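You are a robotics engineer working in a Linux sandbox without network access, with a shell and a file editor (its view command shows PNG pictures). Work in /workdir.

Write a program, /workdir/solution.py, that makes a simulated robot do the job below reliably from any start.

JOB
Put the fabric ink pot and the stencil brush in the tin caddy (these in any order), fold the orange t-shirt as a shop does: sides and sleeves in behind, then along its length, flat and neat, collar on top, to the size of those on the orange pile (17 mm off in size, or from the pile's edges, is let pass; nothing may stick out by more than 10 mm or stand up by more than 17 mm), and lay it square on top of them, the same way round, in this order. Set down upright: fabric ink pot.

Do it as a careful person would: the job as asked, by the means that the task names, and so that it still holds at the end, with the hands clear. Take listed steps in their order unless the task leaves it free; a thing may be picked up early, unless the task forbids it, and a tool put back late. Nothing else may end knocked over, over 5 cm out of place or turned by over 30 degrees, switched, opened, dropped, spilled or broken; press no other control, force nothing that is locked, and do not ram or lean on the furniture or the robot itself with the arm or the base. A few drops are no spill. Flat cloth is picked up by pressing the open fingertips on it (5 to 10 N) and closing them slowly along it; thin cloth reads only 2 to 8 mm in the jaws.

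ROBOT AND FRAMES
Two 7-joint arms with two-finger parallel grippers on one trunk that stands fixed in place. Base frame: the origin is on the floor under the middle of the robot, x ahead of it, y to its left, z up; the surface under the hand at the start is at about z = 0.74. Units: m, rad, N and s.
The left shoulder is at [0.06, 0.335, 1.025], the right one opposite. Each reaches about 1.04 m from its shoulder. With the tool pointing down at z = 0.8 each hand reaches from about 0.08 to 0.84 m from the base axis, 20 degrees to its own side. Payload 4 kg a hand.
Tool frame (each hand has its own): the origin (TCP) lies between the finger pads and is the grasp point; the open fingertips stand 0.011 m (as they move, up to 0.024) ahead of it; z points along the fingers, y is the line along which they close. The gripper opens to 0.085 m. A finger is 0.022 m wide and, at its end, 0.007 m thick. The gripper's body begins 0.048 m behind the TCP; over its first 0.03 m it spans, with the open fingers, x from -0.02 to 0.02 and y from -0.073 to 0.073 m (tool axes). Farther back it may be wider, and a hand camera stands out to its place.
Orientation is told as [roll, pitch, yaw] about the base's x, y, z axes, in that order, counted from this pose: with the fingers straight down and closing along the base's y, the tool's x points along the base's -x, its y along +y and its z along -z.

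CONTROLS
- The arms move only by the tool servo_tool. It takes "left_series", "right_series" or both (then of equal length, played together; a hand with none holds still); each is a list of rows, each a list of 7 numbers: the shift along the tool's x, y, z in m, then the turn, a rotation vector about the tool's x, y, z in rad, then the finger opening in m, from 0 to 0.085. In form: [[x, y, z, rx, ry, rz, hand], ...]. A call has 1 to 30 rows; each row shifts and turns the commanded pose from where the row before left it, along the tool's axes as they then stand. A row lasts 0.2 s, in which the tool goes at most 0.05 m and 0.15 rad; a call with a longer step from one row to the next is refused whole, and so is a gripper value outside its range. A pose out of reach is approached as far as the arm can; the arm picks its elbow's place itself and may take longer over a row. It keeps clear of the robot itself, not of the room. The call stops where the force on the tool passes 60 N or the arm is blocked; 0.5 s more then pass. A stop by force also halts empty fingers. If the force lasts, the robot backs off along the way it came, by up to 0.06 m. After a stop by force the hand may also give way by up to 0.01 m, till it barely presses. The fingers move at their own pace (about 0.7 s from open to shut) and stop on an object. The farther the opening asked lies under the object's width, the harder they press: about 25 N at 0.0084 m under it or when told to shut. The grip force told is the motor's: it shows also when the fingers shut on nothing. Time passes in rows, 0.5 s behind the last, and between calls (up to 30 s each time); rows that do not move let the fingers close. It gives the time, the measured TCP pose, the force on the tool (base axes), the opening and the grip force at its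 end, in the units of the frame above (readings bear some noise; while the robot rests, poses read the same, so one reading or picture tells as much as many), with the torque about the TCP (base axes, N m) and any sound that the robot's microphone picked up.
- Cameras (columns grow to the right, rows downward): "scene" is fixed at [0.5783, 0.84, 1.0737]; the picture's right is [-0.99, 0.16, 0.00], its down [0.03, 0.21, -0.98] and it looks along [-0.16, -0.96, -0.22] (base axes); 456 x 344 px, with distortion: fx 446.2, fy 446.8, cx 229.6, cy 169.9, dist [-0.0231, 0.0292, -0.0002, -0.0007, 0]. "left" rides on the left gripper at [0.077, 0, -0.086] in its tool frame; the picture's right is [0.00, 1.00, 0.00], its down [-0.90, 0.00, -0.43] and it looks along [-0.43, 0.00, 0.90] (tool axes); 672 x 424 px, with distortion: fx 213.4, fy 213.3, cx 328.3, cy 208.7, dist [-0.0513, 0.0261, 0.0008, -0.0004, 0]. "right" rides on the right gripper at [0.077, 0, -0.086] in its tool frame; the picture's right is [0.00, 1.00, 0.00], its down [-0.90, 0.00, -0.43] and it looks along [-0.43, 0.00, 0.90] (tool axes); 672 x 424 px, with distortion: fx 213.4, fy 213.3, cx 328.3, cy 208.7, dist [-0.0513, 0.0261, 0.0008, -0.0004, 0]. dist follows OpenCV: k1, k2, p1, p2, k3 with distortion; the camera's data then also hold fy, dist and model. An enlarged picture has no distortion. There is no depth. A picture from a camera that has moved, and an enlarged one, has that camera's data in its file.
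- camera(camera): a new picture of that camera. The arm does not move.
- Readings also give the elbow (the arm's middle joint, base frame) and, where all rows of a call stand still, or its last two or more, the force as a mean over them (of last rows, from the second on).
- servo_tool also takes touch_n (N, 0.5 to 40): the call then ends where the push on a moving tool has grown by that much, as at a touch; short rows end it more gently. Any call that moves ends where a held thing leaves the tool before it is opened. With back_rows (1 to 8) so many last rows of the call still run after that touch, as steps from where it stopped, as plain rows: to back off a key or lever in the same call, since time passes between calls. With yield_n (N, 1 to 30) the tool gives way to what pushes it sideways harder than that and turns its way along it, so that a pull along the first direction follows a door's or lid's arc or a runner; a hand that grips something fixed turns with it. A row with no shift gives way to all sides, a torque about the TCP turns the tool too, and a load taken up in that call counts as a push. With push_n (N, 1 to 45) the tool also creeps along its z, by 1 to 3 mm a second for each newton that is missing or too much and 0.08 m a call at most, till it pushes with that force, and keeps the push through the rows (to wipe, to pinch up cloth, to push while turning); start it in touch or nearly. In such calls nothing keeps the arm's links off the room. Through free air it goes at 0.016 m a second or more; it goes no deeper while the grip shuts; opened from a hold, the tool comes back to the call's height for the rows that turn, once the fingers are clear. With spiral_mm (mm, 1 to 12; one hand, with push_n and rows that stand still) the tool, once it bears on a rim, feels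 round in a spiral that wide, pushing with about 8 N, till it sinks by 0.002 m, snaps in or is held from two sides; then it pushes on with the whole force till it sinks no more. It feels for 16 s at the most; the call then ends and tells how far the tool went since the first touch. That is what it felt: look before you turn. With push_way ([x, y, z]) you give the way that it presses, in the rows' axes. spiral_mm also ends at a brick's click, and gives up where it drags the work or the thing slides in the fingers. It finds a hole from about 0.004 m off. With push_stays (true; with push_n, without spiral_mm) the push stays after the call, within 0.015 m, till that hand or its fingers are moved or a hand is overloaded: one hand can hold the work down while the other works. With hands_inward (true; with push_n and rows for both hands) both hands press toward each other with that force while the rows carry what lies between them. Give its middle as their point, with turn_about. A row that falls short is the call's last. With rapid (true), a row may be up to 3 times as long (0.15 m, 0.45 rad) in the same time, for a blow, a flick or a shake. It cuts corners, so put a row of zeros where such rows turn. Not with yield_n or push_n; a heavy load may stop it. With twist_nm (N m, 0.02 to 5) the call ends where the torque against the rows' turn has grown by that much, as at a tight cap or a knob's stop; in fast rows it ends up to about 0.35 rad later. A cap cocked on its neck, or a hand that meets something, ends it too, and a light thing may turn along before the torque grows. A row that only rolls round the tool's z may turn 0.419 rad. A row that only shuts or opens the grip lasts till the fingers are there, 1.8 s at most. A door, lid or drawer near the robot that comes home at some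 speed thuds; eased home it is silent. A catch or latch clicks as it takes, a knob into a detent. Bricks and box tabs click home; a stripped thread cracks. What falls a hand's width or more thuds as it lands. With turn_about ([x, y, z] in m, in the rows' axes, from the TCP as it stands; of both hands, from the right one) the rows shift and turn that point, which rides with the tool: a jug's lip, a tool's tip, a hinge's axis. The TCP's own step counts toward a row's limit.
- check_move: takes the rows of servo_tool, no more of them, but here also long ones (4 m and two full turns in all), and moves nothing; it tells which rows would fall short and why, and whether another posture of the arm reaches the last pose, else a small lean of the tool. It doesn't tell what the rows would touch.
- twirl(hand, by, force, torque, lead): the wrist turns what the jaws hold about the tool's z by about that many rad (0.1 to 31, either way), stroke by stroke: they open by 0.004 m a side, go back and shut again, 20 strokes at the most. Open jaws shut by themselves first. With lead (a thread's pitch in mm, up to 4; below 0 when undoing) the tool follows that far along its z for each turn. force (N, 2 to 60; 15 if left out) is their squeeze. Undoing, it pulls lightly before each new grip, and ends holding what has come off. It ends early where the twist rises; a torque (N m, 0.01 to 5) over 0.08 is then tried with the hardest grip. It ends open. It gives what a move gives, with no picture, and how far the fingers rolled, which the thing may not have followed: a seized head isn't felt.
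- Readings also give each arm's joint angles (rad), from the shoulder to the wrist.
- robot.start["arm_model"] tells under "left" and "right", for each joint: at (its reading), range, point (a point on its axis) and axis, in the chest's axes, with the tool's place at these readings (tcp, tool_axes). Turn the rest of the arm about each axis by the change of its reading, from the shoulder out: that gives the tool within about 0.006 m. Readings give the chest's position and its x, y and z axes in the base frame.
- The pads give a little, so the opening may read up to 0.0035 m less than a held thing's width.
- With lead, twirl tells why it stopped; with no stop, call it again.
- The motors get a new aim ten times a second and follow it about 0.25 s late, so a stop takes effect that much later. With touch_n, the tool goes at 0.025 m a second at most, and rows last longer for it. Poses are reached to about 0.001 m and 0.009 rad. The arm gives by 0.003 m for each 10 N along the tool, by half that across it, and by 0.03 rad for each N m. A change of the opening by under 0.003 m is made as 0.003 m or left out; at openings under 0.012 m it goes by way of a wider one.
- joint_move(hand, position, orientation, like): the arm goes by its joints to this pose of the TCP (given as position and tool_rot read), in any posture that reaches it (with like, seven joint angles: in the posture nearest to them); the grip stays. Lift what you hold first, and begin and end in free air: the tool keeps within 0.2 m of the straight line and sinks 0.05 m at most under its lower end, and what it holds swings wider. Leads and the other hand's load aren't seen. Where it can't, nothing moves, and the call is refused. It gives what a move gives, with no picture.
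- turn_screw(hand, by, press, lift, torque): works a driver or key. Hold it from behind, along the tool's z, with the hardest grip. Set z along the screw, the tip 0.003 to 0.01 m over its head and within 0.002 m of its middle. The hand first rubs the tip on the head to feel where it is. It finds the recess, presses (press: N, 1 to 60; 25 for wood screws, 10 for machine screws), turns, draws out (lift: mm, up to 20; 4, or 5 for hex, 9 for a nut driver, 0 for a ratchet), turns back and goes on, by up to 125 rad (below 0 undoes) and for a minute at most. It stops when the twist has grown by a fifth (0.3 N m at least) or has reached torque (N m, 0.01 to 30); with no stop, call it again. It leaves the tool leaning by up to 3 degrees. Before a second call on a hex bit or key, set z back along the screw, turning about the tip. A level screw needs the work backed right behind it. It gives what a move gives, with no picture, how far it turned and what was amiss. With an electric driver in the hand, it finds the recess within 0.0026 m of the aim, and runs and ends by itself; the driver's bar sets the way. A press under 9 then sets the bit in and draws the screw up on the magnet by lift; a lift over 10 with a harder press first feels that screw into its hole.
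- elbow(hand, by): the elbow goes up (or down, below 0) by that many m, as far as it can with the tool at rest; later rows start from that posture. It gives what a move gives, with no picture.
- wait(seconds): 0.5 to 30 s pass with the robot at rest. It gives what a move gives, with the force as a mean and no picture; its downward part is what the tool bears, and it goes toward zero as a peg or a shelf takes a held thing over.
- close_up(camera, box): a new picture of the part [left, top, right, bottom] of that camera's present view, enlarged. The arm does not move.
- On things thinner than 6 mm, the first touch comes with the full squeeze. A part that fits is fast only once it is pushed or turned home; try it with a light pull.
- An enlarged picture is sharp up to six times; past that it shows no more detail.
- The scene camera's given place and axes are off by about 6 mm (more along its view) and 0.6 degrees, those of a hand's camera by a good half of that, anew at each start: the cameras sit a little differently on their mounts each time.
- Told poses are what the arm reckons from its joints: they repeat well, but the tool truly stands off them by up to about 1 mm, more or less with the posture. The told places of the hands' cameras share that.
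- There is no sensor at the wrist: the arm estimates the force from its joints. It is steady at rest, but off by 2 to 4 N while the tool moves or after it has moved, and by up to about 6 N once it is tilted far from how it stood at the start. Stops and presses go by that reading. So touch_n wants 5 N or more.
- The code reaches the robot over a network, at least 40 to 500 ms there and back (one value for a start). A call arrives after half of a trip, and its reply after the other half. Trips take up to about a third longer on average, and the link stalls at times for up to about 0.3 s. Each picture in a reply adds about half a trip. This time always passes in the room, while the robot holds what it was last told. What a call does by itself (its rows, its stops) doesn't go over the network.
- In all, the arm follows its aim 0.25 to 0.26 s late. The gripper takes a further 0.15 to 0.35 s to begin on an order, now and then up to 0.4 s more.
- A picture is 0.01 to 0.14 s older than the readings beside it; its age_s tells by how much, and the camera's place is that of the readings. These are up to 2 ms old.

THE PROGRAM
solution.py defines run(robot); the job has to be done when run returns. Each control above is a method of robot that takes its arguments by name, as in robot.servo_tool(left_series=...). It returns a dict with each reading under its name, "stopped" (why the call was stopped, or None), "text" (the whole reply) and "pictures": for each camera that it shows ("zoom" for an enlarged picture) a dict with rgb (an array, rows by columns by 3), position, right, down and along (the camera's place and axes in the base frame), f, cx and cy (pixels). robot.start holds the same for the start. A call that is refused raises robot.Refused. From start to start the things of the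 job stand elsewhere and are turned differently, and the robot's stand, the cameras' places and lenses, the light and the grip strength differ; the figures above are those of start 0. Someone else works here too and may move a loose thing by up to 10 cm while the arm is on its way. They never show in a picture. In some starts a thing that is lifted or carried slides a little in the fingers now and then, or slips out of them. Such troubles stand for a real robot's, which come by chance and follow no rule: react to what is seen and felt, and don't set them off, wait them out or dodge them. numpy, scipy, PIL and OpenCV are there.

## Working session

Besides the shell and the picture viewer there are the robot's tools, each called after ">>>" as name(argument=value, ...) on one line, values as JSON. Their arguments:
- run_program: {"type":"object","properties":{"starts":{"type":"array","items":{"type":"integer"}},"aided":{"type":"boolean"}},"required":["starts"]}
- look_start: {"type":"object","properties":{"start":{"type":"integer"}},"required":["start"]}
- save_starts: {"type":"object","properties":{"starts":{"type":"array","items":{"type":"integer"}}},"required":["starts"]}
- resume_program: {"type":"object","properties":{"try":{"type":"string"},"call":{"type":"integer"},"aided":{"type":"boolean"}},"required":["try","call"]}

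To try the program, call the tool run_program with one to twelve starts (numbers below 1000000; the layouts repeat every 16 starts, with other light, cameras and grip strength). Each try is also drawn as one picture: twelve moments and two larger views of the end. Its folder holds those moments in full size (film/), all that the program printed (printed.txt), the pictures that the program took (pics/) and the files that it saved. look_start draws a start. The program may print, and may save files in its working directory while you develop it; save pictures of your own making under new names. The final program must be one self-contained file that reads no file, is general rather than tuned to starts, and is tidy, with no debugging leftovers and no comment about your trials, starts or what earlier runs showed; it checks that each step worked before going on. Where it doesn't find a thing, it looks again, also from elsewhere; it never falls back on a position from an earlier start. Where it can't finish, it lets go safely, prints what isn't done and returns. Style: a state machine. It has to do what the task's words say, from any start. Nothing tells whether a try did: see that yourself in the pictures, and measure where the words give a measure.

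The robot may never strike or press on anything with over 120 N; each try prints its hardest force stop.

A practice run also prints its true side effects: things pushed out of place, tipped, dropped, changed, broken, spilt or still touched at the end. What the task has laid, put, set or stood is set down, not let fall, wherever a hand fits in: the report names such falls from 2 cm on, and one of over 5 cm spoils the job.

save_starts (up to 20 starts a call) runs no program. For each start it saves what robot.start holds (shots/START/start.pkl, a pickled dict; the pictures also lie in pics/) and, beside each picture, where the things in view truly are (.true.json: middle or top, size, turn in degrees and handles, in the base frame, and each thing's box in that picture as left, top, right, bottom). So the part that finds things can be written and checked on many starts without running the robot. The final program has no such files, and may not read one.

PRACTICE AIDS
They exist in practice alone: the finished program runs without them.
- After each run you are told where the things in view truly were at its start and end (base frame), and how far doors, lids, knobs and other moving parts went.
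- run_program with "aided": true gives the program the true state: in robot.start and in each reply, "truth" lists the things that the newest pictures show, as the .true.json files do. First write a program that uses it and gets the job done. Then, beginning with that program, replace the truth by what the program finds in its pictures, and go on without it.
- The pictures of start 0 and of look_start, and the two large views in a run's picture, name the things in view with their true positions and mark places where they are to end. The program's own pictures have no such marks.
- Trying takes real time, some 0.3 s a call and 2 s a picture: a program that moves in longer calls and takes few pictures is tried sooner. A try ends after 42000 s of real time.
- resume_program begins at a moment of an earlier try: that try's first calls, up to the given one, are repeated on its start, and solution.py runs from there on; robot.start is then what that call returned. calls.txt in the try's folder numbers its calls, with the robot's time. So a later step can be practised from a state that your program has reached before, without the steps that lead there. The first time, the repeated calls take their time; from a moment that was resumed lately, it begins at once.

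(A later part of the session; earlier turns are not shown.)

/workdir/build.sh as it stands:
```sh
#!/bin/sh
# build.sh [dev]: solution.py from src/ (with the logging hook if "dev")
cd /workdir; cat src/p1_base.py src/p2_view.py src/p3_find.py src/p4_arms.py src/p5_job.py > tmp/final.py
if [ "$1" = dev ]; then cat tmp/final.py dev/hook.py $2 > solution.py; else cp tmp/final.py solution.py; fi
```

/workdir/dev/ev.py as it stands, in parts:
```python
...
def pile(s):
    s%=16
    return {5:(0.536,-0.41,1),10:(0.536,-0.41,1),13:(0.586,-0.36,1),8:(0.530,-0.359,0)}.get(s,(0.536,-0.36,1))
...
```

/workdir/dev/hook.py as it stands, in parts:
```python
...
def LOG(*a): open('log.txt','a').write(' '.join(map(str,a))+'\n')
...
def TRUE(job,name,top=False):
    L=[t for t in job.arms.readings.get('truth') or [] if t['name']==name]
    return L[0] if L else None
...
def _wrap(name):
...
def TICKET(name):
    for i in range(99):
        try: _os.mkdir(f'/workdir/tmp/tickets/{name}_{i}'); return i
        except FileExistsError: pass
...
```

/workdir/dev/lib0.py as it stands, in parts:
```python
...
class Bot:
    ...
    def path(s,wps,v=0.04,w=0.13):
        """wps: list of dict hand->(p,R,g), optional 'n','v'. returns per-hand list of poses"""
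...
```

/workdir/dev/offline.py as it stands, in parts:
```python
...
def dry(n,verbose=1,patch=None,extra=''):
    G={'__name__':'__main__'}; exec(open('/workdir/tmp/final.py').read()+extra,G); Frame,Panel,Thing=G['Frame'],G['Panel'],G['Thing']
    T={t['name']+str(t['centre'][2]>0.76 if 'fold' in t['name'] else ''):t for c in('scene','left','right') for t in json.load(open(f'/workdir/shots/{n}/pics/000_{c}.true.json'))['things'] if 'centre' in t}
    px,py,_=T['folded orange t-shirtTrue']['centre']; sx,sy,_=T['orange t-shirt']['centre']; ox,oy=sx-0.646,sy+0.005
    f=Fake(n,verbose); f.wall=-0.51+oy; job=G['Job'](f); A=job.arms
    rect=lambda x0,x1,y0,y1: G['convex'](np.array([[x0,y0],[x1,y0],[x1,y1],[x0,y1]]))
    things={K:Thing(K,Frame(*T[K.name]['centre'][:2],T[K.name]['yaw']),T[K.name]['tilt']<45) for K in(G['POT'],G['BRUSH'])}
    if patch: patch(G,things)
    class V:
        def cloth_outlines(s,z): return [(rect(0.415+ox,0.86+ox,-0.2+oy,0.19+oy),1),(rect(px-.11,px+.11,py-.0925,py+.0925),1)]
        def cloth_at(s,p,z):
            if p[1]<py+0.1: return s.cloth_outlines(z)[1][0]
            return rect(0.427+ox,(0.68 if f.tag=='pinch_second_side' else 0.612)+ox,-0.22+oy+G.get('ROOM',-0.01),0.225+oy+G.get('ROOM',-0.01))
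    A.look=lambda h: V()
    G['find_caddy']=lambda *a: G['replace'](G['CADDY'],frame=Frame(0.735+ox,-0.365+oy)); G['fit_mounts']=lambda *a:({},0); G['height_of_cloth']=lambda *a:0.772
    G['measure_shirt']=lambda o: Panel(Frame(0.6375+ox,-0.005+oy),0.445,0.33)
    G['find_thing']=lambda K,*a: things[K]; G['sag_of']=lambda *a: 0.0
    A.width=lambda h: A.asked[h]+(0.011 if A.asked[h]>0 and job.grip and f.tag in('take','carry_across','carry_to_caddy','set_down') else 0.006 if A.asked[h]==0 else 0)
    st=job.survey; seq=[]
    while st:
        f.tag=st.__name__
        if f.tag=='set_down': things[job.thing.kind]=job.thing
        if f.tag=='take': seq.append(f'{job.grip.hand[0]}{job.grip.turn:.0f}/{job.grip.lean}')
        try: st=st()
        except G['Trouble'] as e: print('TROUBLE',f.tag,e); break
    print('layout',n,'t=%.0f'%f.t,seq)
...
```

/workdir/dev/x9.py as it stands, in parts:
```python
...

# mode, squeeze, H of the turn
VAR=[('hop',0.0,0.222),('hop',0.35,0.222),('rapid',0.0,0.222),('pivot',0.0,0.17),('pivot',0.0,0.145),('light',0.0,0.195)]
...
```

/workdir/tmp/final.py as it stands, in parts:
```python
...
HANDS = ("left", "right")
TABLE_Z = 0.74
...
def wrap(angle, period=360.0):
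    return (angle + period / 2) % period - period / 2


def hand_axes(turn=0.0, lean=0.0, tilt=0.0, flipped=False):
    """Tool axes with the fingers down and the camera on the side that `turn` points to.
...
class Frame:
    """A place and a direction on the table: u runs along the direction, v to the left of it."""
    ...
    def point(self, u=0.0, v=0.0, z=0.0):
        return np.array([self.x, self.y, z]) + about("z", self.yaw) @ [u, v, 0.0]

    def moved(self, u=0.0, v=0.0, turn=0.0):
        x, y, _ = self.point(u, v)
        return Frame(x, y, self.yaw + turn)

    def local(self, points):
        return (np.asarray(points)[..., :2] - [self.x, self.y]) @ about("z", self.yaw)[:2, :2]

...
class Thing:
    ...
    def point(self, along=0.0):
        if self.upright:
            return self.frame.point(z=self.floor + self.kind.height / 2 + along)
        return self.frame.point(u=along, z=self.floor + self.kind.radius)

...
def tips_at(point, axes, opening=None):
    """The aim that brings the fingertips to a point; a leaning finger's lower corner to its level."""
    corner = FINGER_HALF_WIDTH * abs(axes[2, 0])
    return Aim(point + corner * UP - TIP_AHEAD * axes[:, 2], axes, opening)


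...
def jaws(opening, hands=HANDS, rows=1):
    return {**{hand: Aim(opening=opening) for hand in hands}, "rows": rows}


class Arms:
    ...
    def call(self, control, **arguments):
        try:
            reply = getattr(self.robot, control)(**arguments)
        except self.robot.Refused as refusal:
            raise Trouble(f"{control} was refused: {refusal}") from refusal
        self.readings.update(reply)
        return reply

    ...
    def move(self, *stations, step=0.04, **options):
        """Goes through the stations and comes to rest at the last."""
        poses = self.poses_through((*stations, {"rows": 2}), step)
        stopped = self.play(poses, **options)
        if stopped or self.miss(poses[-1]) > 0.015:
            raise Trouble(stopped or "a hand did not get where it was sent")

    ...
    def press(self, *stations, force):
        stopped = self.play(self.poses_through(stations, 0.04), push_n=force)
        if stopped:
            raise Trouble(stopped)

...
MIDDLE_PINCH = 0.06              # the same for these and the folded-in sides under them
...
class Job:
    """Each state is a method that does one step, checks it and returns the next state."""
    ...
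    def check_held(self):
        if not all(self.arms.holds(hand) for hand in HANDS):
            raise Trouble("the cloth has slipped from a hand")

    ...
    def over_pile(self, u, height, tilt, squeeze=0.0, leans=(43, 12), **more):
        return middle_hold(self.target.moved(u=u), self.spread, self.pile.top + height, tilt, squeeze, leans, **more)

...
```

View /workdir/tmp/m.png

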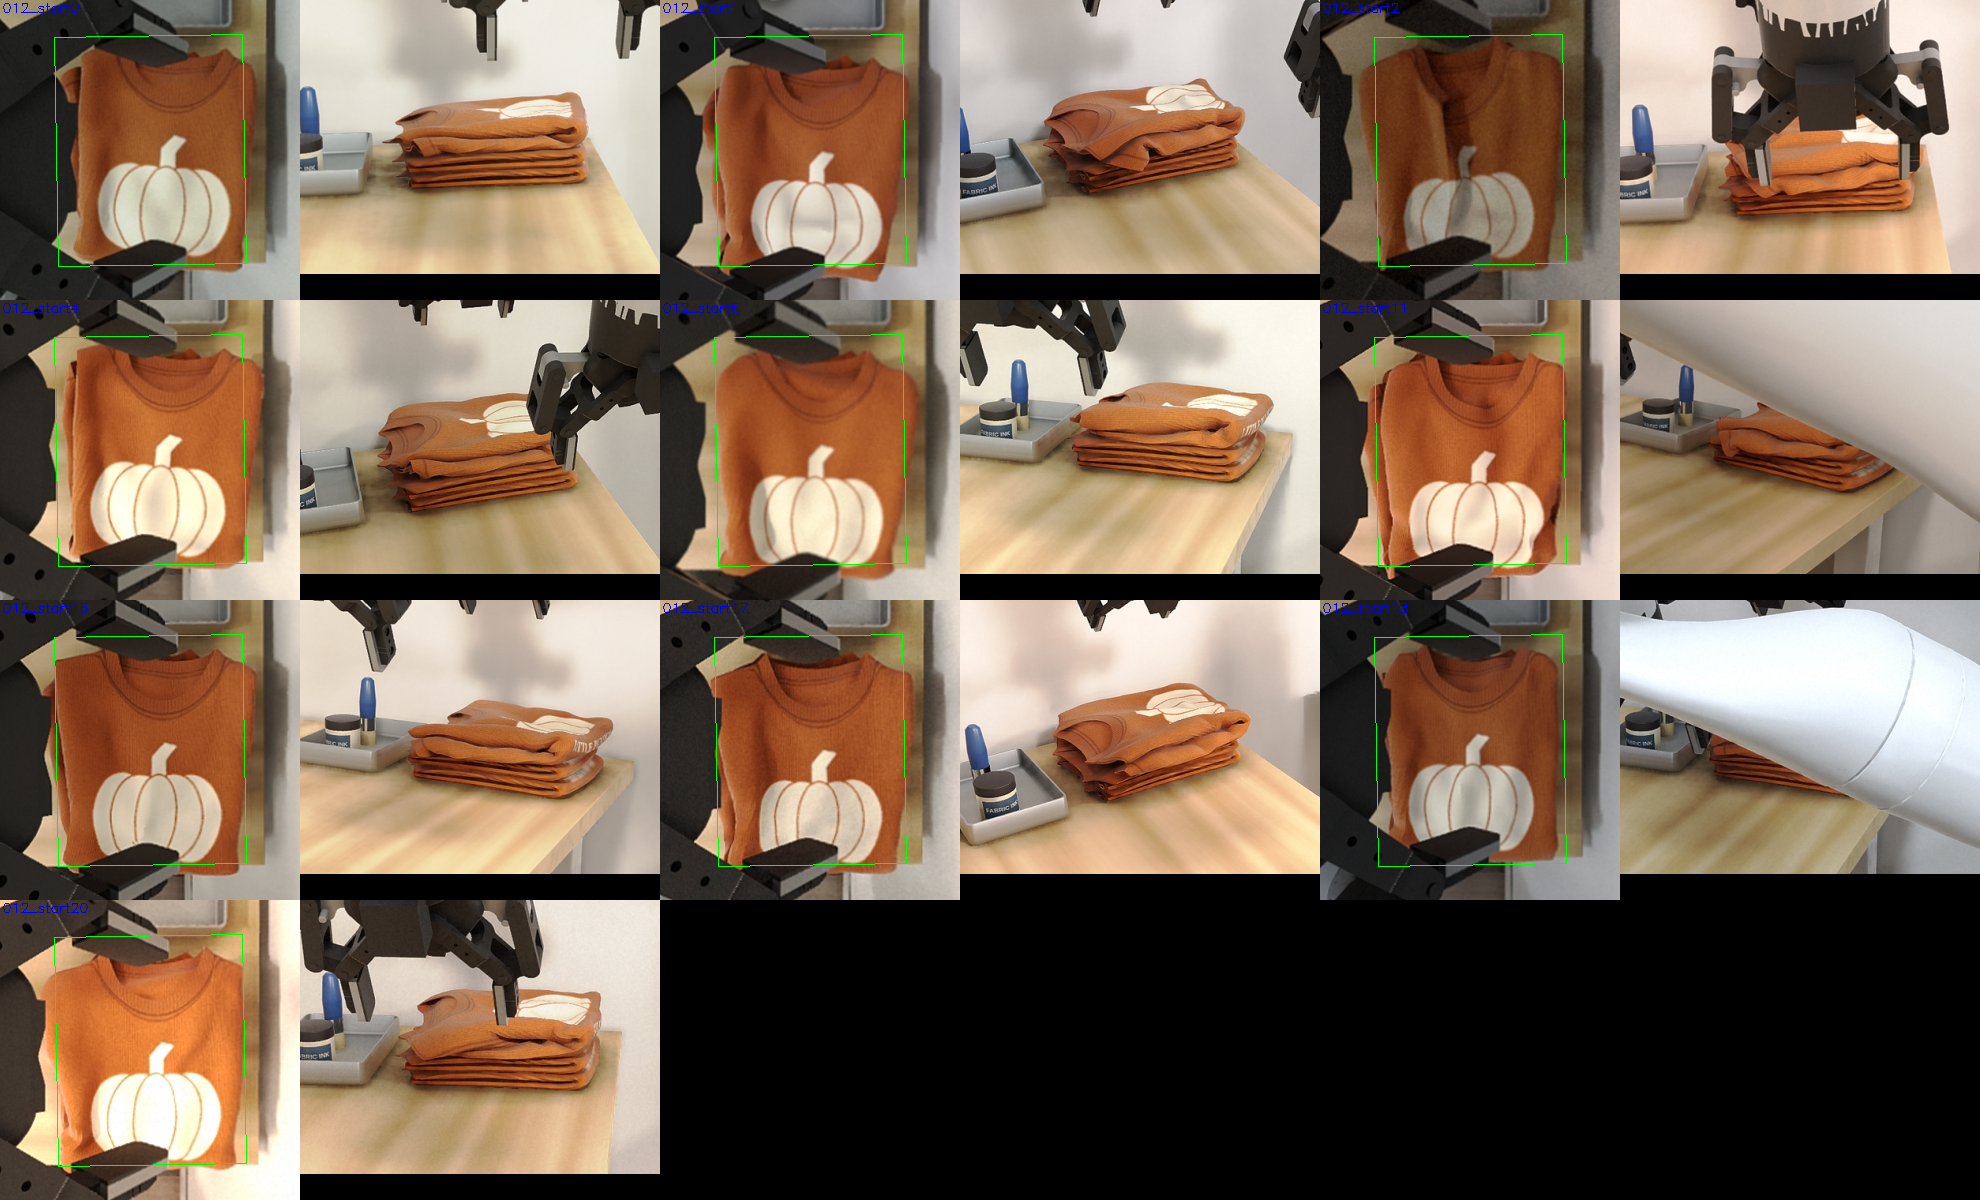

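```bash
cd /workdir
python3 - <<'E'
s=open('/workdir/dev/x9.py').read()
head=s[:s.index('# mode, squeeze')]
body='''
# mode, left, right, squeeze (m)
VAR=[('tent',0.037,-0.045,0.0),('hop',0.037,-0.045,0.0),('hop',0.047,-0.052,0.01)]
V=VAR[0]; MIDDLE_PINCH=0.068
def LEANS(total): k=max(0.0,0.116-total); return (40+150*k,12-210*k)
def middle_hold(frame, spread, z, tilt=0.0, squeeze=0.0, leans=None, opening=None, **more):
    spread = {"left": spread["left"] - squeeze, "right": spread["right"] + squeeze}
    leans = leans or LEANS(spread["left"]-spread["right"])
    return {**{hand: tips_at(frame.point(v=spread[hand], z=z), hand_axes(frame.yaw - 90, lean, tilt), opening)
               for hand, lean in zip(HANDS, leans)}, **more}
def _op(self, u, height, tilt, squeeze=0.0, leans=None, **more):
    if leans is None:
        l=LEANS(self.spread['left']-self.spread['right']-2*squeeze); leans=(max(43,l[0]),l[1]+1)
    return middle_hold(self.target.moved(u=u), self.spread, self.pile.top + height, tilt, squeeze, leans, **more)
Job.over_pile=_op
_pm=Job.pinch_middle
def _p(s):
    global SPREAD
    SPREAD={'left':V[1],'right':V[2]}
    return _pm(s)
_p.__name__='pinch_middle'; Job.pinch_middle=_p
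def _h(s):
    mode,_,_,q=V; c=s.crease; P=s.target=s.pile.frame; top=s.pile.top-TABLE_Z; H=0.222
    def at(f,z,tilt,q=0,le=None,**k): return middle_hold(f,s.spread,TABLE_Z+z,tilt,q,le,**k)
    fold = 0.0165 - s.pile.length / 2
    down=[s.over_pile(0.064, 0.163, 24, 0.8*q,step=0.028),s.over_pile(fold + 0.025, 0.043, 17, 0.1*q,step=0.028), s.over_pile(fold, 0.02, 15,step=0.028)]
    if mode=='hop':
        e=P.moved(0.03,-0.024,78); k=dict(step=0.045,turn=0.148)
        s.arms.move(at(c.moved(-0.02),0.066,0),at(c.moved(-0.08),0.11,0),at(c.moved(-0.14,-0.003,4),0.12,0),at(P.moved(0.022,0.19,102),0.12,-5),
                at(P.moved(0.04,0.11,94),0.125,-12),at(P.moved(0.04,0.04,84),0.14,-18),at(P.moved(0.035,0.0,80),0.155,-20),at(e,0.168,-21),step=0.028)
        TRACK(s,'climbed',e)
        s.arms.move(at(P.moved(0.045,0.002,62),top+H-0.012,-10,0.6*q,**k),at(P.moved(0.085,0.008,30),top+H,10,q,**k),at(P.moved(0.11,0,0),top+H-0.004,26,q,**k),*down)
    else:
        start, end = c, P.moved(u=0.12); turn = wrap(end.yaw - start.yaw); S=[]
        for x_share, y_share, turned, height, tilt, a in (
                (0.0, 0.0, 0.06, 0.12, 0, 0.2), (0.0, 0.0, 0.22, 0.18, 2, 0.6), (0.0, 0.03, 0.4, 0.235, 5, 1.0),
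                (0.08, 0.1, 0.61, 0.26, 10, 1.0), (0.2, 0.3, 0.82, 0.275, 15, 1.0), (0.52, 0.62, 1.0, 0.28, 22, 1.0)):
            S.append(at(Frame(start.x + x_share * (end.x - start.x), start.y + y_share * (end.y - start.y), start.yaw + turned * turn),height,tilt,a*q))
        s.arms.move(*S,s.over_pile(0.12, 0.238, 30, q))
        TRACK(s,'hang',P.moved(0.12))
        s.arms.move(s.over_pile(0.115, 0.218, 30, q),*down,step=0.028)
    TRACK(s,'laid',P,2)
    return s.lay_on_pile
def _l(self):
    self.check_held()
    return self.release
def _r(self):
    fold = 0.0165 - self.pile.length / 2
    def pat(height, **more):
        return middle_hold(self.target.moved(u=fold+0.008), {'left':0.072,'right':-0.074}, self.pile.top + height, 10, 0, (48, 21), 0.02, **more)
    self.arms.move(jaws(0.03), self.over_pile(fold - 0.023, 0.073, 15, step=0.02), pat(0.073))
    TRACK(self,'released',self.pile.frame)
    self.arms.move(pat(0.023, step=0.02))
    self.arms.press(jaws(0.02, rows=2), force=10)
    self.arms.move(pat(0.08))
    self.to_do.remove("fold the t-shirt")
    return self.inspect
def TRACK(*a): pass
_h.__name__='hang_over_pile'; Job.hang_over_pile=_h
_l.__name__='lay_on_pile'; Job.lay_on_pile=_l
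_r.__name__='release'; Job.release=_r
#RUN
for _n in('hang_over_pile','fold_first_side','release'): _wrap(_n)
def TRACK(s,tag,frame,zoom=0):
    s.arms.call('camera',camera='left' if zoom==2 else 'scene'); t=TRUE(s,'orange t-shirt')
    if t:
        f=lambda p:np.c_[frame.local(np.array(p).reshape(-1,3)),np.array(p).reshape(-1,3)[:,2]-0.74]*1e3
        LOG('    TRACK',tag,f(t['own_corners']).round().astype(int).tolist(),f(t['neck']).round().astype(int).tolist(),f(t['corners']).round().astype(int).tolist(),t['top_z'])
    if zoom==2: s.arms.call('camera',camera='right')
def run(robot):
    global V
    i=TICKET('x10'); V=VAR[i%len(VAR)]; LOG('VAR',i,V)
    Job(robot).run()
'''
open('/workdir/dev/x10.py','w').write(head+body)
E
cat > dev/chk.py <<'E'
# chk.py xN.py VARS LAYOUTS [filter words]: offline clearance check of an experiment
import sys,io,contextlib; sys.path.insert(0,'/workdir/dev')
import offline
src=open(sys.argv[1]).read().split('#RUN')[0]; words=sys.argv[4:] or ['pinch_middle','hang','lay_on','release','inspect']
for i in map(int,sys.argv[2].split(',')):
    print('=====',i)
    for n in map(int,sys.argv[3].split(',')):
        b=io.StringIO()
        with contextlib.redirect_stdout(b): offline.dry(n,1,extra='\n'+src+f'\nV=VAR[{i}]\n')
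        for l in b.getvalue().split('\n'):
            if any(w in l for w in words+['TROUBLE','layout']): print(l.split('|')[0][:200])
E
./build.sh; python3 dev/chk.py dev/x10.py 0,1,2 0,5,13
```

```text
===== 0
  pinch_middle   t=195 llim=0.125 
  pinch_middle   t=196 llim=0.125 
  pinch_middle   t=199 llim=0.125 
  hang_over_pile t=208 lq6=0.024 
  hang_over_pile t=212 lq6=0.025 rq6=0.133 
  release        t=215 lq6=0.009 rq6=0.133 
  release        t=216 lq6=0.004 
  release        t=217 lq6=0.060 
  release        t=219 lq6=0.006 
  inspect        t=222 lq6=0.127 
layout 0 t=226 ['r90/15', 'r51/15']
  pinch_middle   t=194 llim=0.125 
  pinch_middle   t=195 llim=0.125 
  pinch_middle   t=198 llim=0.125 
  hang_over_pile t=208 lq6=0.026 
  hang_over_pile t=211 lq6=0.009 rq6=0.145 
  release        t=214 lq6=0.009 rq6=0.145 
  release        t=216 lq6=0.008 
  release        t=217 lq6=0.008 
  release        t=218 lq6=0.060 
layout 5 t=225 ['r90/15', 'r47/15']
  hang_over_pile t=239 lq6=0.035 step=0.491 
layout 13 t=257 ['r90/15', 'l-17/15', 'r-25/15']
===== 1
  pinch_middle   t=195 llim=0.125 
  pinch_middle   t=196 llim=0.125 
  pinch_middle   t=199 llim=0.125 
  hang_over_pile t=209 arm=0.157 
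  hang_over_pile t=215 wall=-0.495 rq6=0.134 
  release        t=217 rq6=0.134 
layout 0 t=228 ['r90/15', 'r51/15']
  pinch_middle   t=194 llim=0.125 
  pinch_middle   t=195 llim=0.125 
  pinch_middle   t=198 llim=0.125 
  hang_over_pile t=208 arm=0.142 
  hang_over_pile t=214 arm=0.148 wall=-0.495 rq6=0.146 
  release        t=217 rq6=0.146 
layout 5 t=228 ['r90/15', 'r47/15']
  hang_over_pile t=240 arm=0.158 
  hang_over_pile t=246 wall=-0.495 
layout 13 t=259 ['r90/15', 'l-17/15', 'r-25/15']
===== 2
  pinch_middle   t=194 llim=0.139 
  pinch_middle   t=196 llim=0.139 
  pinch_middle   t=199 llim=0.139 
  hang_over_pile t=215 grip=0.020 rq6=0.125 
  release        t=217 rq6=0.125 
layout 0 t=228 ['r90/15', 'r51/15']
  pinch_middle   t=194 llim=0.139 
  pinch_middle   t=195 llim=0.139 
  pinch_middle   t=198 llim=0.139 
  hang_over_pile t=208 arm=0.146 
  hang_over_pile t=214 arm=0.153 grip=0.020 rq6=0.120 
  release        t=216 rq6=0.120 
layout 5 t=228 ['r90/15', 'r47/15']
  hang_over_pile t=246 grip=0.020 
layout 13 t=259 ['r90/15', 'l-17/15', 'r-25/15']
```

```bash
cd /workdir && python3 - <<'E'
import sys,io,contextlib; sys.path.insert(0,'dev')
import offline
src0=open('dev/x10.py').read().split('#RUN')[0]
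base=open('tmp/final.py').read()
def go(tag,src,n=0):
    b=io.StringIO()
    with contextlib.redirect_stdout(b): offline.dry(n,2,extra='\n'+src+'\nV=VAR[0]\n')
    print('==',tag)
    for l in b.getvalue().split('\n'):
        if 'hang' in l or 'TROUBLE' in l: print(l[:200])
go('base',src0)
go('early y',src0.replace("(0.0, 0.0, 0.06, 0.12, 0, 0.2), (0.0, 0.0, 0.22, 0.18, 2, 0.6), (0.0, 0.03, 0.4, 0.235, 5, 1.0),","(0.0, 0.02, 0.03, 0.12, 0, 0.2), (0.0, 0.1, 0.12, 0.18, 2, 0.6), (0.0, 0.22, 0.3, 0.235, 5, 1.0),").replace("(0.08, 0.1, 0.61, 0.26, 10, 1.0), (0.2, 0.3, 0.82, 0.275, 15, 1.0), (0.52, 0.62, 1.0, 0.28, 22, 1.0)","(0.08, 0.34, 0.55, 0.26, 10, 1.0), (0.2, 0.5, 0.8, 0.275, 15, 1.0), (0.52, 0.72, 1.0, 0.28, 22, 1.0)"))
E
```

```text
== base
  hang_over_pile t=208 lq6=0.024 | l [ 0.6  0.9 -0.2  0.9  2.8 -0.5 -1.8] r [-0.   0.3  0.1  1.6  0.   0.7 -1.5]
  hang_over_pile t=212 lq6=0.025 rq6=0.133 | l [ 0.6  1.  -0.5  1.5  2.7  0.1 -1.8] r [-0.1  0.4  0.1  2.3  0.1  0.1 -1.5]
== early y
  hang_over_pile t=208  | l [ 0.4  1.2 -1.4  0.9  1.2  0.8  0.6] r [-0.1  0.3  0.   1.6  0.1  0.7 -1.5]
  hang_over_pile t=212 rq6=0.133 | l [ 0.4  1.2 -1.   1.5  1.9  0.4 -0.7] r [-0.1  0.4  0.1  2.3  0.1  0.1 -1.6]
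```

```bash
cd /workdir && python3 - <<'E'
s=open('dev/x10.py').read()
s=s.replace("(0.0, 0.0, 0.06, 0.12, 0, 0.2), (0.0, 0.0, 0.22, 0.18, 2, 0.6), (0.0, 0.03, 0.4, 0.235, 5, 1.0),","(0.0, 0.02, 0.03, 0.12, 0, 0.2), (0.0, 0.1, 0.12, 0.18, 2, 0.6), (0.0, 0.22, 0.3, 0.235, 5, 1.0),").replace("(0.08, 0.1, 0.61, 0.26, 10, 1.0), (0.2, 0.3, 0.82, 0.275, 15, 1.0), (0.52, 0.62, 1.0, 0.28, 22, 1.0)","(0.08, 0.34, 0.55, 0.26, 10, 1.0), (0.2, 0.5, 0.8, 0.275, 15, 1.0), (0.52, 0.72, 1.0, 0.28, 22, 1.0)")
open('dev/x10.py','w').write(s)
E
python3 dev/chk.py dev/x10.py 0 5,13 hang release; ./build.sh dev dev/x10.py; python3 -c "import ast;ast.parse(open('/workdir/solution.py').read())"
```

```text
===== 0
  hang_over_pile t=211 rq6=0.145 
  release        t=214 rq6=0.145 
layout 5 t=225 ['r90/15', 'r47/15']
layout 13 t=257 ['r90/15', 'l-17/15', 'r-25/15']
```

>>> run_program(starts=[0,1,2,3,4,5,6,7,9,10,11,13], aided=true)

```text
start 0: the program ran to its end; ended at 265 s after 98 calls; force stops 0; side effects: none; picture: runs/026_start0/film.png
truly, at the start (base frame, m): fabric ink pot middle [0.51, -0.214, 0.766], turned -98.0 degrees; tin caddy top [0.735, -0.365, 0.743], turned -90.0 degrees; stencil brush middle [0.545, 0.254, 0.787], turned -113.0 degrees; orange t-shirt middle [0.646, -0.005, 0.742], its own corners (two of the hem, then the upper outer ends) [[0.415, 0.161, 0.742], [0.415, -0.172, 0.742], [0.761, -0.258, 0.743], [0.761, 0.247, 0.743]], the middle of its top edge [0.849, -0.005, 0.742], 100% lying open; folded orange t-shirt middle [0.536, -0.36, 0.771], turned -89.0 degrees; folded orange t-shirt middle [0.535, -0.368, 0.75], turned -91.0 degrees; tin caddy middle [0.735, -0.365, 0.755], turned -90.0 degrees
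truly, at the end (base frame, m): fabric ink pot middle [0.756, -0.398, 0.77], turned 170.0 degrees; tin caddy top [0.735, -0.365, 0.743], turned -90.0 degrees; stencil brush middle [0.76, -0.325, 0.791], turned -164.0 degrees; orange t-shirt middle [0.525, -0.359, 0.796], its own corners (two of the hem, then the upper outer ends) [[0.618, -0.274, 0.786], [0.607, -0.415, 0.787], [0.58, -0.324, 0.804], [0.573, -0.381, 0.793]], the middle of its top edge [0.642, -0.361, 0.783], 31% lying open; folded orange t-shirt middle [0.536, -0.36, 0.771], turned -89.0 degrees; folded orange t-shirt middle [0.535, -0.368, 0.75], turned -91.0 degrees; tin caddy middle [0.735, -0.365, 0.755], turned -90.0 degrees
The job is done.

start 1: the program ran to its end; ended at 271 s after 98 calls; force stops 0; side effects: none; picture: runs/026_start1/film.png
truly, at the start (base frame, m): fabric ink pot middle [0.573, -0.209, 0.766], turned -89.0 degrees; tin caddy top [0.735, -0.365, 0.743], turned -90.0 degrees; stencil brush middle [0.595, 0.273, 0.787], turned -57.0 degrees; orange t-shirt middle [0.646, -0.005, 0.742], its own corners (two of the hem, then the upper outer ends) [[0.415, 0.161, 0.742], [0.415, -0.172, 0.742], [0.761, -0.258, 0.743], [0.761, 0.247, 0.743]], the middle of its top edge [0.849, -0.005, 0.742], 100% lying open; folded orange t-shirt middle [0.536, -0.36, 0.771], turned -89.0 degrees; folded orange t-shirt middle [0.535, -0.368, 0.75], turned -91.0 degrees; checked napkin middle [0.607, 0.469, 0.76], its own corners [[0.706, 0.527, 0.741], [0.653, 0.406, 0.741], [0.652, 0.416, 0.756], [0.493, 0.545, 0.741]], 28% lying open; tin caddy middle [0.735, -0.365, 0.755], turned -90.0 degrees
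truly, at the end (base frame, m): fabric ink pot middle [0.756, -0.394, 0.77], turned -180.0 degrees; tin caddy top [0.735, -0.365, 0.743], turned -90.0 degrees; stencil brush middle [0.758, -0.322, 0.791], turned -105.0 degrees; orange t-shirt middle [0.521, -0.36, 0.795], its own corners (two of the hem, then the upper outer ends) [[0.613, -0.307, 0.786], [0.617, -0.407, 0.789], [0.567, -0.318, 0.806], [0.578, -0.392, 0.803]], the middle of its top edge [0.635, -0.374, 0.783], 30% lying open; folded orange t-shirt middle [0.536, -0.36, 0.771], turned -89.0 degrees; folded orange t-shirt middle [0.535, -0.368, 0.75], turned -91.0 degrees; tin caddy middle [0.735, -0.365, 0.755], turned -90.0 degrees
The job is done.

start 2: the program ran to its end; ended at 265 s after 98 calls; force stops 0; side effects: none; picture: runs/026_start2/film.png
truly, at the start (base frame, m): fabric ink pot middle [0.564, -0.206, 0.766], turned -87.0 degrees; tin caddy top [0.735, -0.365, 0.743], turned -90.0 degrees; stencil brush middle [0.5, 0.181, 0.787], turned -96.0 degrees; orange t-shirt middle [0.646, -0.005, 0.742], its own corners (two of the hem, then the upper outer ends) [[0.415, 0.162, 0.742], [0.415, -0.171, 0.742], [0.761, -0.257, 0.743], [0.761, 0.247, 0.743]], the middle of its top edge [0.849, -0.005, 0.742], 100% lying open; folded orange t-shirt middle [0.536, -0.36, 0.771], turned -89.0 degrees; folded orange t-shirt middle [0.535, -0.368, 0.75], turned -91.0 degrees; tin caddy middle [0.735, -0.365, 0.755], turned -90.0 degrees
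truly, at the end (base frame, m): fabric ink pot middle [0.755, -0.398, 0.77], turned -179.0 degrees; tin caddy top [0.735, -0.365, 0.743], turned -90.0 degrees; stencil brush middle [0.759, -0.329, 0.791], turned -146.0 degrees; orange t-shirt middle [0.522, -0.363, 0.796], its own corners (two of the hem, then the upper outer ends) [[0.62, -0.304, 0.789], [0.603, -0.405, 0.783], [0.58, -0.319, 0.809], [0.573, -0.384, 0.789]], the middle of its top edge [0.639, -0.371, 0.783], 29% lying open; folded orange t-shirt middle [0.536, -0.36, 0.771], turned -89.0 degrees; folded orange t-shirt middle [0.535, -0.368, 0.75], turned -91.0 degrees; tin caddy middle [0.735, -0.365, 0.755], turned -90.0 degrees; checked napkin middle [0.607, 0.469, 0.76], its own corners [[0.706, 0.527, 0.741], [0.652, 0.406, 0.741], [0.652, 0.416, 0.756], [0.493, 0.545, 0.741]], 28% lying open
The job is done.

start 3: the program ran to its end; ended at 286 s after 115 calls; force stops 0; side effects: none; picture: runs/026_start3/film.png
truly, at the start (base frame, m): fabric ink pot middle [0.559, -0.208, 0.766], turned -77.0 degrees; tin caddy top [0.735, -0.365, 0.743], turned -90.0 degrees; stencil brush middle [0.562, 0.296, 0.752], turned 133.0 degrees; orange t-shirt middle [0.646, -0.005, 0.742], its own corners (two of the hem, then the upper outer ends) [[0.415, 0.162, 0.742], [0.415, -0.171, 0.742], [0.761, -0.257, 0.743], [0.761, 0.247, 0.743]], the middle of its top edge [0.849, -0.005, 0.742], 100% lying open; folded orange t-shirt middle [0.536, -0.36, 0.771], turned -89.0 degrees; folded orange t-shirt middle [0.535, -0.368, 0.75], turned -91.0 degrees; tin caddy middle [0.735, -0.365, 0.755], turned -90.0 degrees; checked napkin middle [0.607, 0.469, 0.76], its own corners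 [[0.706, 0.527, 0.741], [0.652, 0.406, 0.741], [0.652, 0.416, 0.756], [0.493, 0.545, 0.741]], 28% lying open
truly, at the end (base frame, m): fabric ink pot middle [0.755, -0.397, 0.77], turned -169.0 degrees; tin caddy top [0.735, -0.365, 0.743], turned -90.0 degrees; stencil brush middle [0.737, -0.33, 0.756], turned -52.0 degrees; orange t-shirt middle [0.526, -0.36, 0.795], its own corners (two of the hem, then the upper outer ends) [[0.628, -0.274, 0.789], [0.595, -0.414, 0.794], [0.58, -0.322, 0.802], [0.565, -0.381, 0.787]], the middle of its top edge [0.642, -0.36, 0.783], 30% lying open; folded orange t-shirt middle [0.536, -0.36, 0.771], turned -89.0 degrees; folded orange t-shirt middle [0.535, -0.368, 0.75], turned -91.0 degrees; tin caddy middle [0.735, -0.365, 0.755], turned -90.0 degrees
The job is done.

start 4: the program ran to its end; ended at 254 s after 99 calls; force stops 0; side effects: none; picture: runs/026_start4/film.png
truly, at the start (base frame, m): fabric ink pot middle [0.505, -0.214, 0.766], turned -80.0 degrees; tin caddy top [0.735, -0.365, 0.743], turned -90.0 degrees; stencil brush middle [0.465, 0.197, 0.787], turned -119.0 degrees; orange t-shirt middle [0.646, -0.005, 0.742], its own corners (two of the hem, then the upper outer ends) [[0.415, 0.161, 0.742], [0.415, -0.172, 0.742], [0.761, -0.258, 0.743], [0.761, 0.247, 0.743]], the middle of its top edge [0.849, -0.005, 0.742], 100% lying open; folded orange t-shirt middle [0.536, -0.36, 0.771], turned -89.0 degrees; folded orange t-shirt middle [0.535, -0.368, 0.75], turned -91.0 degrees; tin caddy middle [0.735, -0.365, 0.755], turned -90.0 degrees
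truly, at the end (base frame, m): fabric ink pot middle [0.754, -0.398, 0.77], turned -171.0 degrees; tin caddy top [0.735, -0.365, 0.743], turned -90.0 degrees; stencil brush middle [0.759, -0.328, 0.791], turned -172.0 degrees; orange t-shirt middle [0.527, -0.359, 0.794], its own corners (two of the hem, then the upper outer ends) [[0.622, -0.306, 0.787], [0.588, -0.429, 0.795], [0.582, -0.314, 0.804], [0.594, -0.375, 0.784]], the middle of its top edge [0.651, -0.367, 0.782], 30% lying open; folded orange t-shirt middle [0.536, -0.36, 0.771], turned -89.0 degrees; folded orange t-shirt middle [0.535, -0.368, 0.75], turned -91.0 degrees; tin caddy middle [0.735, -0.365, 0.755], turned -90.0 degrees
inspect: the t-shirt stands out over the pile
Not done: lay it square on the pile.

start 5: the program ran to its end; ended at 258 s after 99 calls; force stops 0; side effects: none; picture: runs/026_start5/film.png
truly, at the start (base frame, m): fabric ink pot middle [0.499, -0.257, 0.766], turned -91.0 degrees; tin caddy top [0.735, -0.415, 0.743], turned -90.0 degrees; stencil brush middle [0.542, 0.18, 0.787], turned -120.0 degrees; orange t-shirt middle [0.646, -0.055, 0.742], its own corners (two of the hem, then the upper outer ends) [[0.415, 0.111, 0.742], [0.415, -0.222, 0.742], [0.761, -0.308, 0.743], [0.761, 0.197, 0.743]], the middle of its top edge [0.849, -0.055, 0.742], 100% lying open; folded orange t-shirt middle [0.536, -0.41, 0.771], turned -89.0 degrees; folded orange t-shirt middle [0.535, -0.418, 0.75], turned -91.0 degrees; tin caddy middle [0.735, -0.415, 0.755], turned -90.0 degrees
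truly, at the end (base frame, m): fabric ink pot middle [0.755, -0.448, 0.77], turned 177.0 degrees; tin caddy top [0.735, -0.415, 0.743], turned -90.0 degrees; stencil brush middle [0.761, -0.377, 0.791], turned -167.0 degrees; orange t-shirt middle [0.529, -0.405, 0.793], its own corners (two of the hem, then the upper outer ends) [[0.618, -0.319, 0.789], [0.623, -0.48, 0.786], [0.595, -0.384, 0.79], [0.579, -0.417, 0.792]], the middle of its top edge [0.646, -0.399, 0.783], 32% lying open; folded orange t-shirt middle [0.536, -0.41, 0.771], turned -89.0 degrees; folded orange t-shirt middle [0.535, -0.418, 0.75], turned -91.0 degrees; tin caddy middle [0.735, -0.415, 0.755], turned -90.0 degrees
inspect: the t-shirt stands out over the pile
Not done: lay it square on the pile.

start 6: the program ran to its end; ended at 298 s after 102 calls; force stops 0; side effects: none; picture: runs/026_start6/film.png
truly, at the start (base frame, m): fabric ink pot middle [0.48, -0.205, 0.766], turned -82.0 degrees; tin caddy top [0.735, -0.365, 0.743], turned -90.0 degrees; stencil brush middle [0.587, 0.258, 0.787], turned -116.0 degrees; orange t-shirt middle [0.646, -0.005, 0.742], its own corners (two of the hem, then the upper outer ends) [[0.415, 0.162, 0.742], [0.415, -0.171, 0.742], [0.761, -0.257, 0.743], [0.761, 0.247, 0.743]], the middle of its top edge [0.849, -0.005, 0.742], 100% lying open; folded orange t-shirt middle [0.536, -0.36, 0.771], turned -89.0 degrees; folded orange t-shirt middle [0.535, -0.368, 0.75], turned -91.0 degrees; tin caddy middle [0.735, -0.365, 0.755], turned -90.0 degrees; checked napkin middle [0.607, 0.469, 0.76], its own corners [[0.706, 0.527, 0.741], [0.652, 0.406, 0.741], [0.652, 0.416, 0.756], [0.493, 0.545, 0.741]], 28%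 lying open
truly, at the end (base frame, m): fabric ink pot middle [0.756, -0.398, 0.77], turned -173.0 degrees; tin caddy top [0.735, -0.365, 0.743], turned -90.0 degrees; stencil brush middle [0.757, -0.328, 0.791], turned -165.0 degrees; orange t-shirt middle [0.53, -0.356, 0.796], its own corners (two of the hem, then the upper outer ends) [[0.6, -0.259, 0.771], [0.612, -0.394, 0.79], [0.586, -0.316, 0.797], [0.587, -0.349, 0.785]], the middle of its top edge [0.648, -0.36, 0.783], 30% lying open; folded orange t-shirt middle [0.536, -0.36, 0.771], turned -89.0 degrees; folded orange t-shirt middle [0.535, -0.368, 0.75], turned -91.0 degrees; tin caddy middle [0.735, -0.365, 0.755], turned -90.0 degrees; checked napkin middle [0.607, 0.469, 0.76], its own corners [[0.706, 0.527, 0.741], [0.652, 0.406, 0.741], [0.652, 0.416, 0.756], [0.493, 0.545, 0.741]], 28% lying open
inspect: the t-shirt stands out over the pile
Not done: lay it square on the pile.

start 7: the program ran to its end; ended at 257 s after 99 calls; force stops 0; side effects: none; picture: runs/026_start7/film.png
truly, at the start (base frame, m): fabric ink pot middle [0.479, -0.207, 0.766], turned -101.0 degrees; tin caddy top [0.735, -0.365, 0.743], turned -90.0 degrees; stencil brush middle [0.573, 0.186, 0.787], turned -126.0 degrees; orange t-shirt middle [0.646, -0.005, 0.742], its own corners (two of the hem, then the upper outer ends) [[0.415, 0.161, 0.742], [0.415, -0.172, 0.742], [0.761, -0.258, 0.743], [0.761, 0.247, 0.743]], the middle of its top edge [0.849, -0.005, 0.742], 100% lying open; folded orange t-shirt middle [0.536, -0.36, 0.771], turned -89.0 degrees; folded orange t-shirt middle [0.535, -0.368, 0.75], turned -91.0 degrees; tin caddy middle [0.735, -0.365, 0.755],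 turned -90.0 degrees; checked napkin middle [0.607, 0.469, 0.76], its own corners [[0.706, 0.527, 0.741], [0.653, 0.406, 0.741], [0.652, 0.416, 0.756], [0.493, 0.545, 0.741]], 28% lying open
truly, at the end (base frame, m): fabric ink pot middle [0.758, -0.396, 0.77], turned 169.0 degrees; tin caddy top [0.735, -0.365, 0.743], turned -90.0 degrees; stencil brush middle [0.76, -0.325, 0.791], turned -170.0 degrees; orange t-shirt middle [0.528, -0.352, 0.795], its own corners (two of the hem, then the upper outer ends) [[0.598, -0.285, 0.788], [0.598, -0.405, 0.785], [0.602, -0.335, 0.782], [0.577, -0.368, 0.794]], the middle of its top edge [0.649, -0.334, 0.783], 31% lying open; folded orange t-shirt middle [0.536, -0.36, 0.771], turned -89.0 degrees; folded orange t-shirt middle [0.535, -0.368, 0.75], turned -91.0 degrees; tin caddy middle [0.735, -0.365, 0.755], turned -90.0 degrees
inspect: the t-shirt stands out over the pile
Not done: lay it square on the pile.

start 9: the program ran to its end; ended at 289 s after 116 calls; force stops 0; side effects: none; picture: runs/026_start9/film.png
truly, at the start (base frame, m): fabric ink pot middle [0.559, -0.206, 0.766], turned -86.0 degrees; tin caddy top [0.735, -0.365, 0.743], turned -90.0 degrees; stencil brush middle [0.61, 0.287, 0.752], turned -83.0 degrees; orange t-shirt middle [0.646, -0.005, 0.742], its own corners (two of the hem, then the upper outer ends) [[0.415, 0.161, 0.742], [0.415, -0.172, 0.742], [0.761, -0.258, 0.743], [0.761, 0.247, 0.743]], the middle of its top edge [0.849, -0.005, 0.742], 100% lying open; folded orange t-shirt middle [0.536, -0.36, 0.771], turned -89.0 degrees; folded orange t-shirt middle [0.535, -0.368, 0.75], turned -91.0 degrees
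truly, at the end (base frame, m): fabric ink pot middle [0.756, -0.403, 0.77], turned 179.0 degrees; tin caddy top [0.735, -0.365, 0.743], turned -90.0 degrees; stencil brush middle [0.734, -0.332, 0.756], turned -52.0 degrees; orange t-shirt middle [0.516, -0.349, 0.797], its own corners (two of the hem, then the upper outer ends) [[0.592, -0.253, 0.757], [0.589, -0.375, 0.787], [0.586, -0.331, 0.799], [0.562, -0.385, 0.792]], the middle of its top edge [0.623, -0.348, 0.793], 28% lying open; folded orange t-shirt middle [0.536, -0.36, 0.771], turned -89.0 degrees; folded orange t-shirt middle [0.535, -0.368, 0.75], turned -91.0 degrees; tin caddy middle [0.735, -0.365, 0.755], turned -90.0 degrees
inspect: the t-shirt stands out over the pile
Not done: lay it square on the pile.

start 10: the program ran to its end; ended at 282 s after 99 calls; force stops 0; side effects: none; picture: runs/026_start10/film.png
truly, at the start (base frame, m): fabric ink pot middle [0.493, -0.269, 0.766], turned -91.0 degrees; tin caddy top [0.735, -0.415, 0.743], turned -90.0 degrees; stencil brush middle [0.478, 0.168, 0.787], turned -58.0 degrees; orange t-shirt middle [0.646, -0.055, 0.742], its own corners (two of the hem, then the upper outer ends) [[0.415, 0.112, 0.742], [0.415, -0.221, 0.742], [0.761, -0.307, 0.743], [0.761, 0.197, 0.743]], the middle of its top edge [0.849, -0.055, 0.742], 100% lying open; folded orange t-shirt middle [0.536, -0.41, 0.771], turned -89.0 degrees; folded orange t-shirt middle [0.535, -0.418, 0.75], turned -91.0 degrees; tin caddy middle [0.735, -0.415, 0.755], turned -90.0 degrees
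truly, at the end (base frame, m): fabric ink pot middle [0.756, -0.449, 0.77], turned 180.0 degrees; tin caddy top [0.735, -0.415, 0.743], turned -90.0 degrees; stencil brush middle [0.76, -0.38, 0.791], turned -117.0 degrees; orange t-shirt middle [0.524, -0.417, 0.796], its own corners (two of the hem, then the upper outer ends) [[0.615, -0.365, 0.802], [0.595, -0.476, 0.787], [0.572, -0.385, 0.8], [0.584, -0.423, 0.791]], the middle of its top edge [0.636, -0.429, 0.783], 29% lying open; folded orange t-shirt middle [0.536, -0.41, 0.771], turned -89.0 degrees; folded orange t-shirt middle [0.535, -0.418, 0.75], turned -91.0 degrees; tin caddy middle [0.735, -0.415, 0.755], turned -90.0 degrees; checked napkin middle [0.607, 0.419, 0.76], its own corners [[0.706, 0.477, 0.741], [0.652, 0.356, 0.741], [0.651, 0.365, 0.754], [0.493, 0.496, 0.741]], 28% lying open
inspect: the t-shirt stands out over the pile
Not done: lay it square on the pile.

start 11: the program ran to its end; ended at 246 s after 98 calls; force stops 0; side effects: none; picture: runs/026_start11/film.png
truly, at the start (base frame, m): fabric ink pot middle [0.54, -0.206, 0.766], turned -71.0 degrees; tin caddy top [0.735, -0.365, 0.743], turned -90.0 degrees; stencil brush middle [0.565, 0.238, 0.787], turned -105.0 degrees; orange t-shirt middle [0.646, -0.005, 0.742], its own corners (two of the hem, then the upper outer ends) [[0.415, 0.161, 0.742], [0.415, -0.172, 0.742], [0.761, -0.258, 0.743], [0.761, 0.247, 0.743]], the middle of its top edge [0.849, -0.005, 0.742], 100% lying open; folded orange t-shirt middle [0.536, -0.36, 0.771], turned -89.0 degrees; folded orange t-shirt middle [0.535, -0.368, 0.75], turned -91.0 degrees; tin caddy middle [0.735, -0.365, 0.755], turned -90.0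 degrees; checked napkin middle [0.607, 0.469, 0.76], its own corners [[0.706, 0.527, 0.741], [0.653, 0.406, 0.741], [0.652, 0.416, 0.756], [0.493, 0.545, 0.741]], 28% lying open
truly, at the end (base frame, m): fabric ink pot middle [0.754, -0.397, 0.77], turned -163.0 degrees; tin caddy top [0.735, -0.365, 0.743], turned -90.0 degrees; stencil brush middle [0.76, -0.328, 0.791], turned -154.0 degrees; orange t-shirt middle [0.53, -0.357, 0.795], its own corners (two of the hem, then the upper outer ends) [[0.624, -0.284, 0.786], [0.621, -0.402, 0.79], [0.575, -0.308, 0.798], [0.572, -0.389, 0.788]], the middle of its top edge [0.647, -0.361, 0.783], 29% lying open; folded orange t-shirt middle [0.536, -0.36, 0.771], turned -89.0 degrees; folded orange t-shirt middle [0.535, -0.368, 0.75], turned -91.0 degrees; tin caddy middle [0.735, -0.365, 0.755], turned -90.0 degrees
The job is done.

start 13: the program ran to its end; ended at 282 s after 115 calls; force stops 0; side effects: none; picture: runs/026_start13/film.png
truly, at the start (base frame, m): fabric ink pot middle [0.578, -0.208, 0.766], turned -85.0 degrees; tin caddy top [0.785, -0.365, 0.743], turned -90.0 degrees; stencil brush middle [0.535, 0.266, 0.752], turned -17.0 degrees; orange t-shirt middle [0.696, -0.005, 0.742], its own corners (two of the hem, then the upper outer ends) [[0.465, 0.162, 0.742], [0.465, -0.171, 0.742], [0.811, -0.257, 0.743], [0.811, 0.247, 0.743]], the middle of its top edge [0.899, -0.005, 0.742], 100% lying open; folded orange t-shirt middle [0.586, -0.36, 0.771], turned -89.0 degrees; folded orange t-shirt middle [0.585, -0.368, 0.75], turned -91.0 degrees; checked napkin middle [0.657, 0.469, 0.76], its own corners [[0.756, 0.527, 0.741], [0.702, 0.406, 0.741],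 [0.702, 0.416, 0.756], [0.543, 0.545, 0.741]], 28% lying open
truly, at the end (base frame, m): fabric ink pot middle [0.806, -0.404, 0.77], turned 179.0 degrees; tin caddy top [0.785, -0.365, 0.743], turned -90.0 degrees; stencil brush middle [0.785, -0.332, 0.756], turned -52.0 degrees; orange t-shirt middle [0.575, -0.361, 0.795], its own corners (two of the hem, then the upper outer ends) [[0.677, -0.287, 0.787], [0.662, -0.402, 0.788], [0.626, -0.315, 0.798], [0.626, -0.374, 0.797]], the middle of its top edge [0.691, -0.367, 0.783], 29% lying open; folded orange t-shirt middle [0.586, -0.36, 0.771], turned -89.0 degrees; folded orange t-shirt middle [0.585, -0.368, 0.75], turned -91.0 degrees; tin caddy middle [0.785, -0.365, 0.755], turned -90.0 degrees
The job is done.
```

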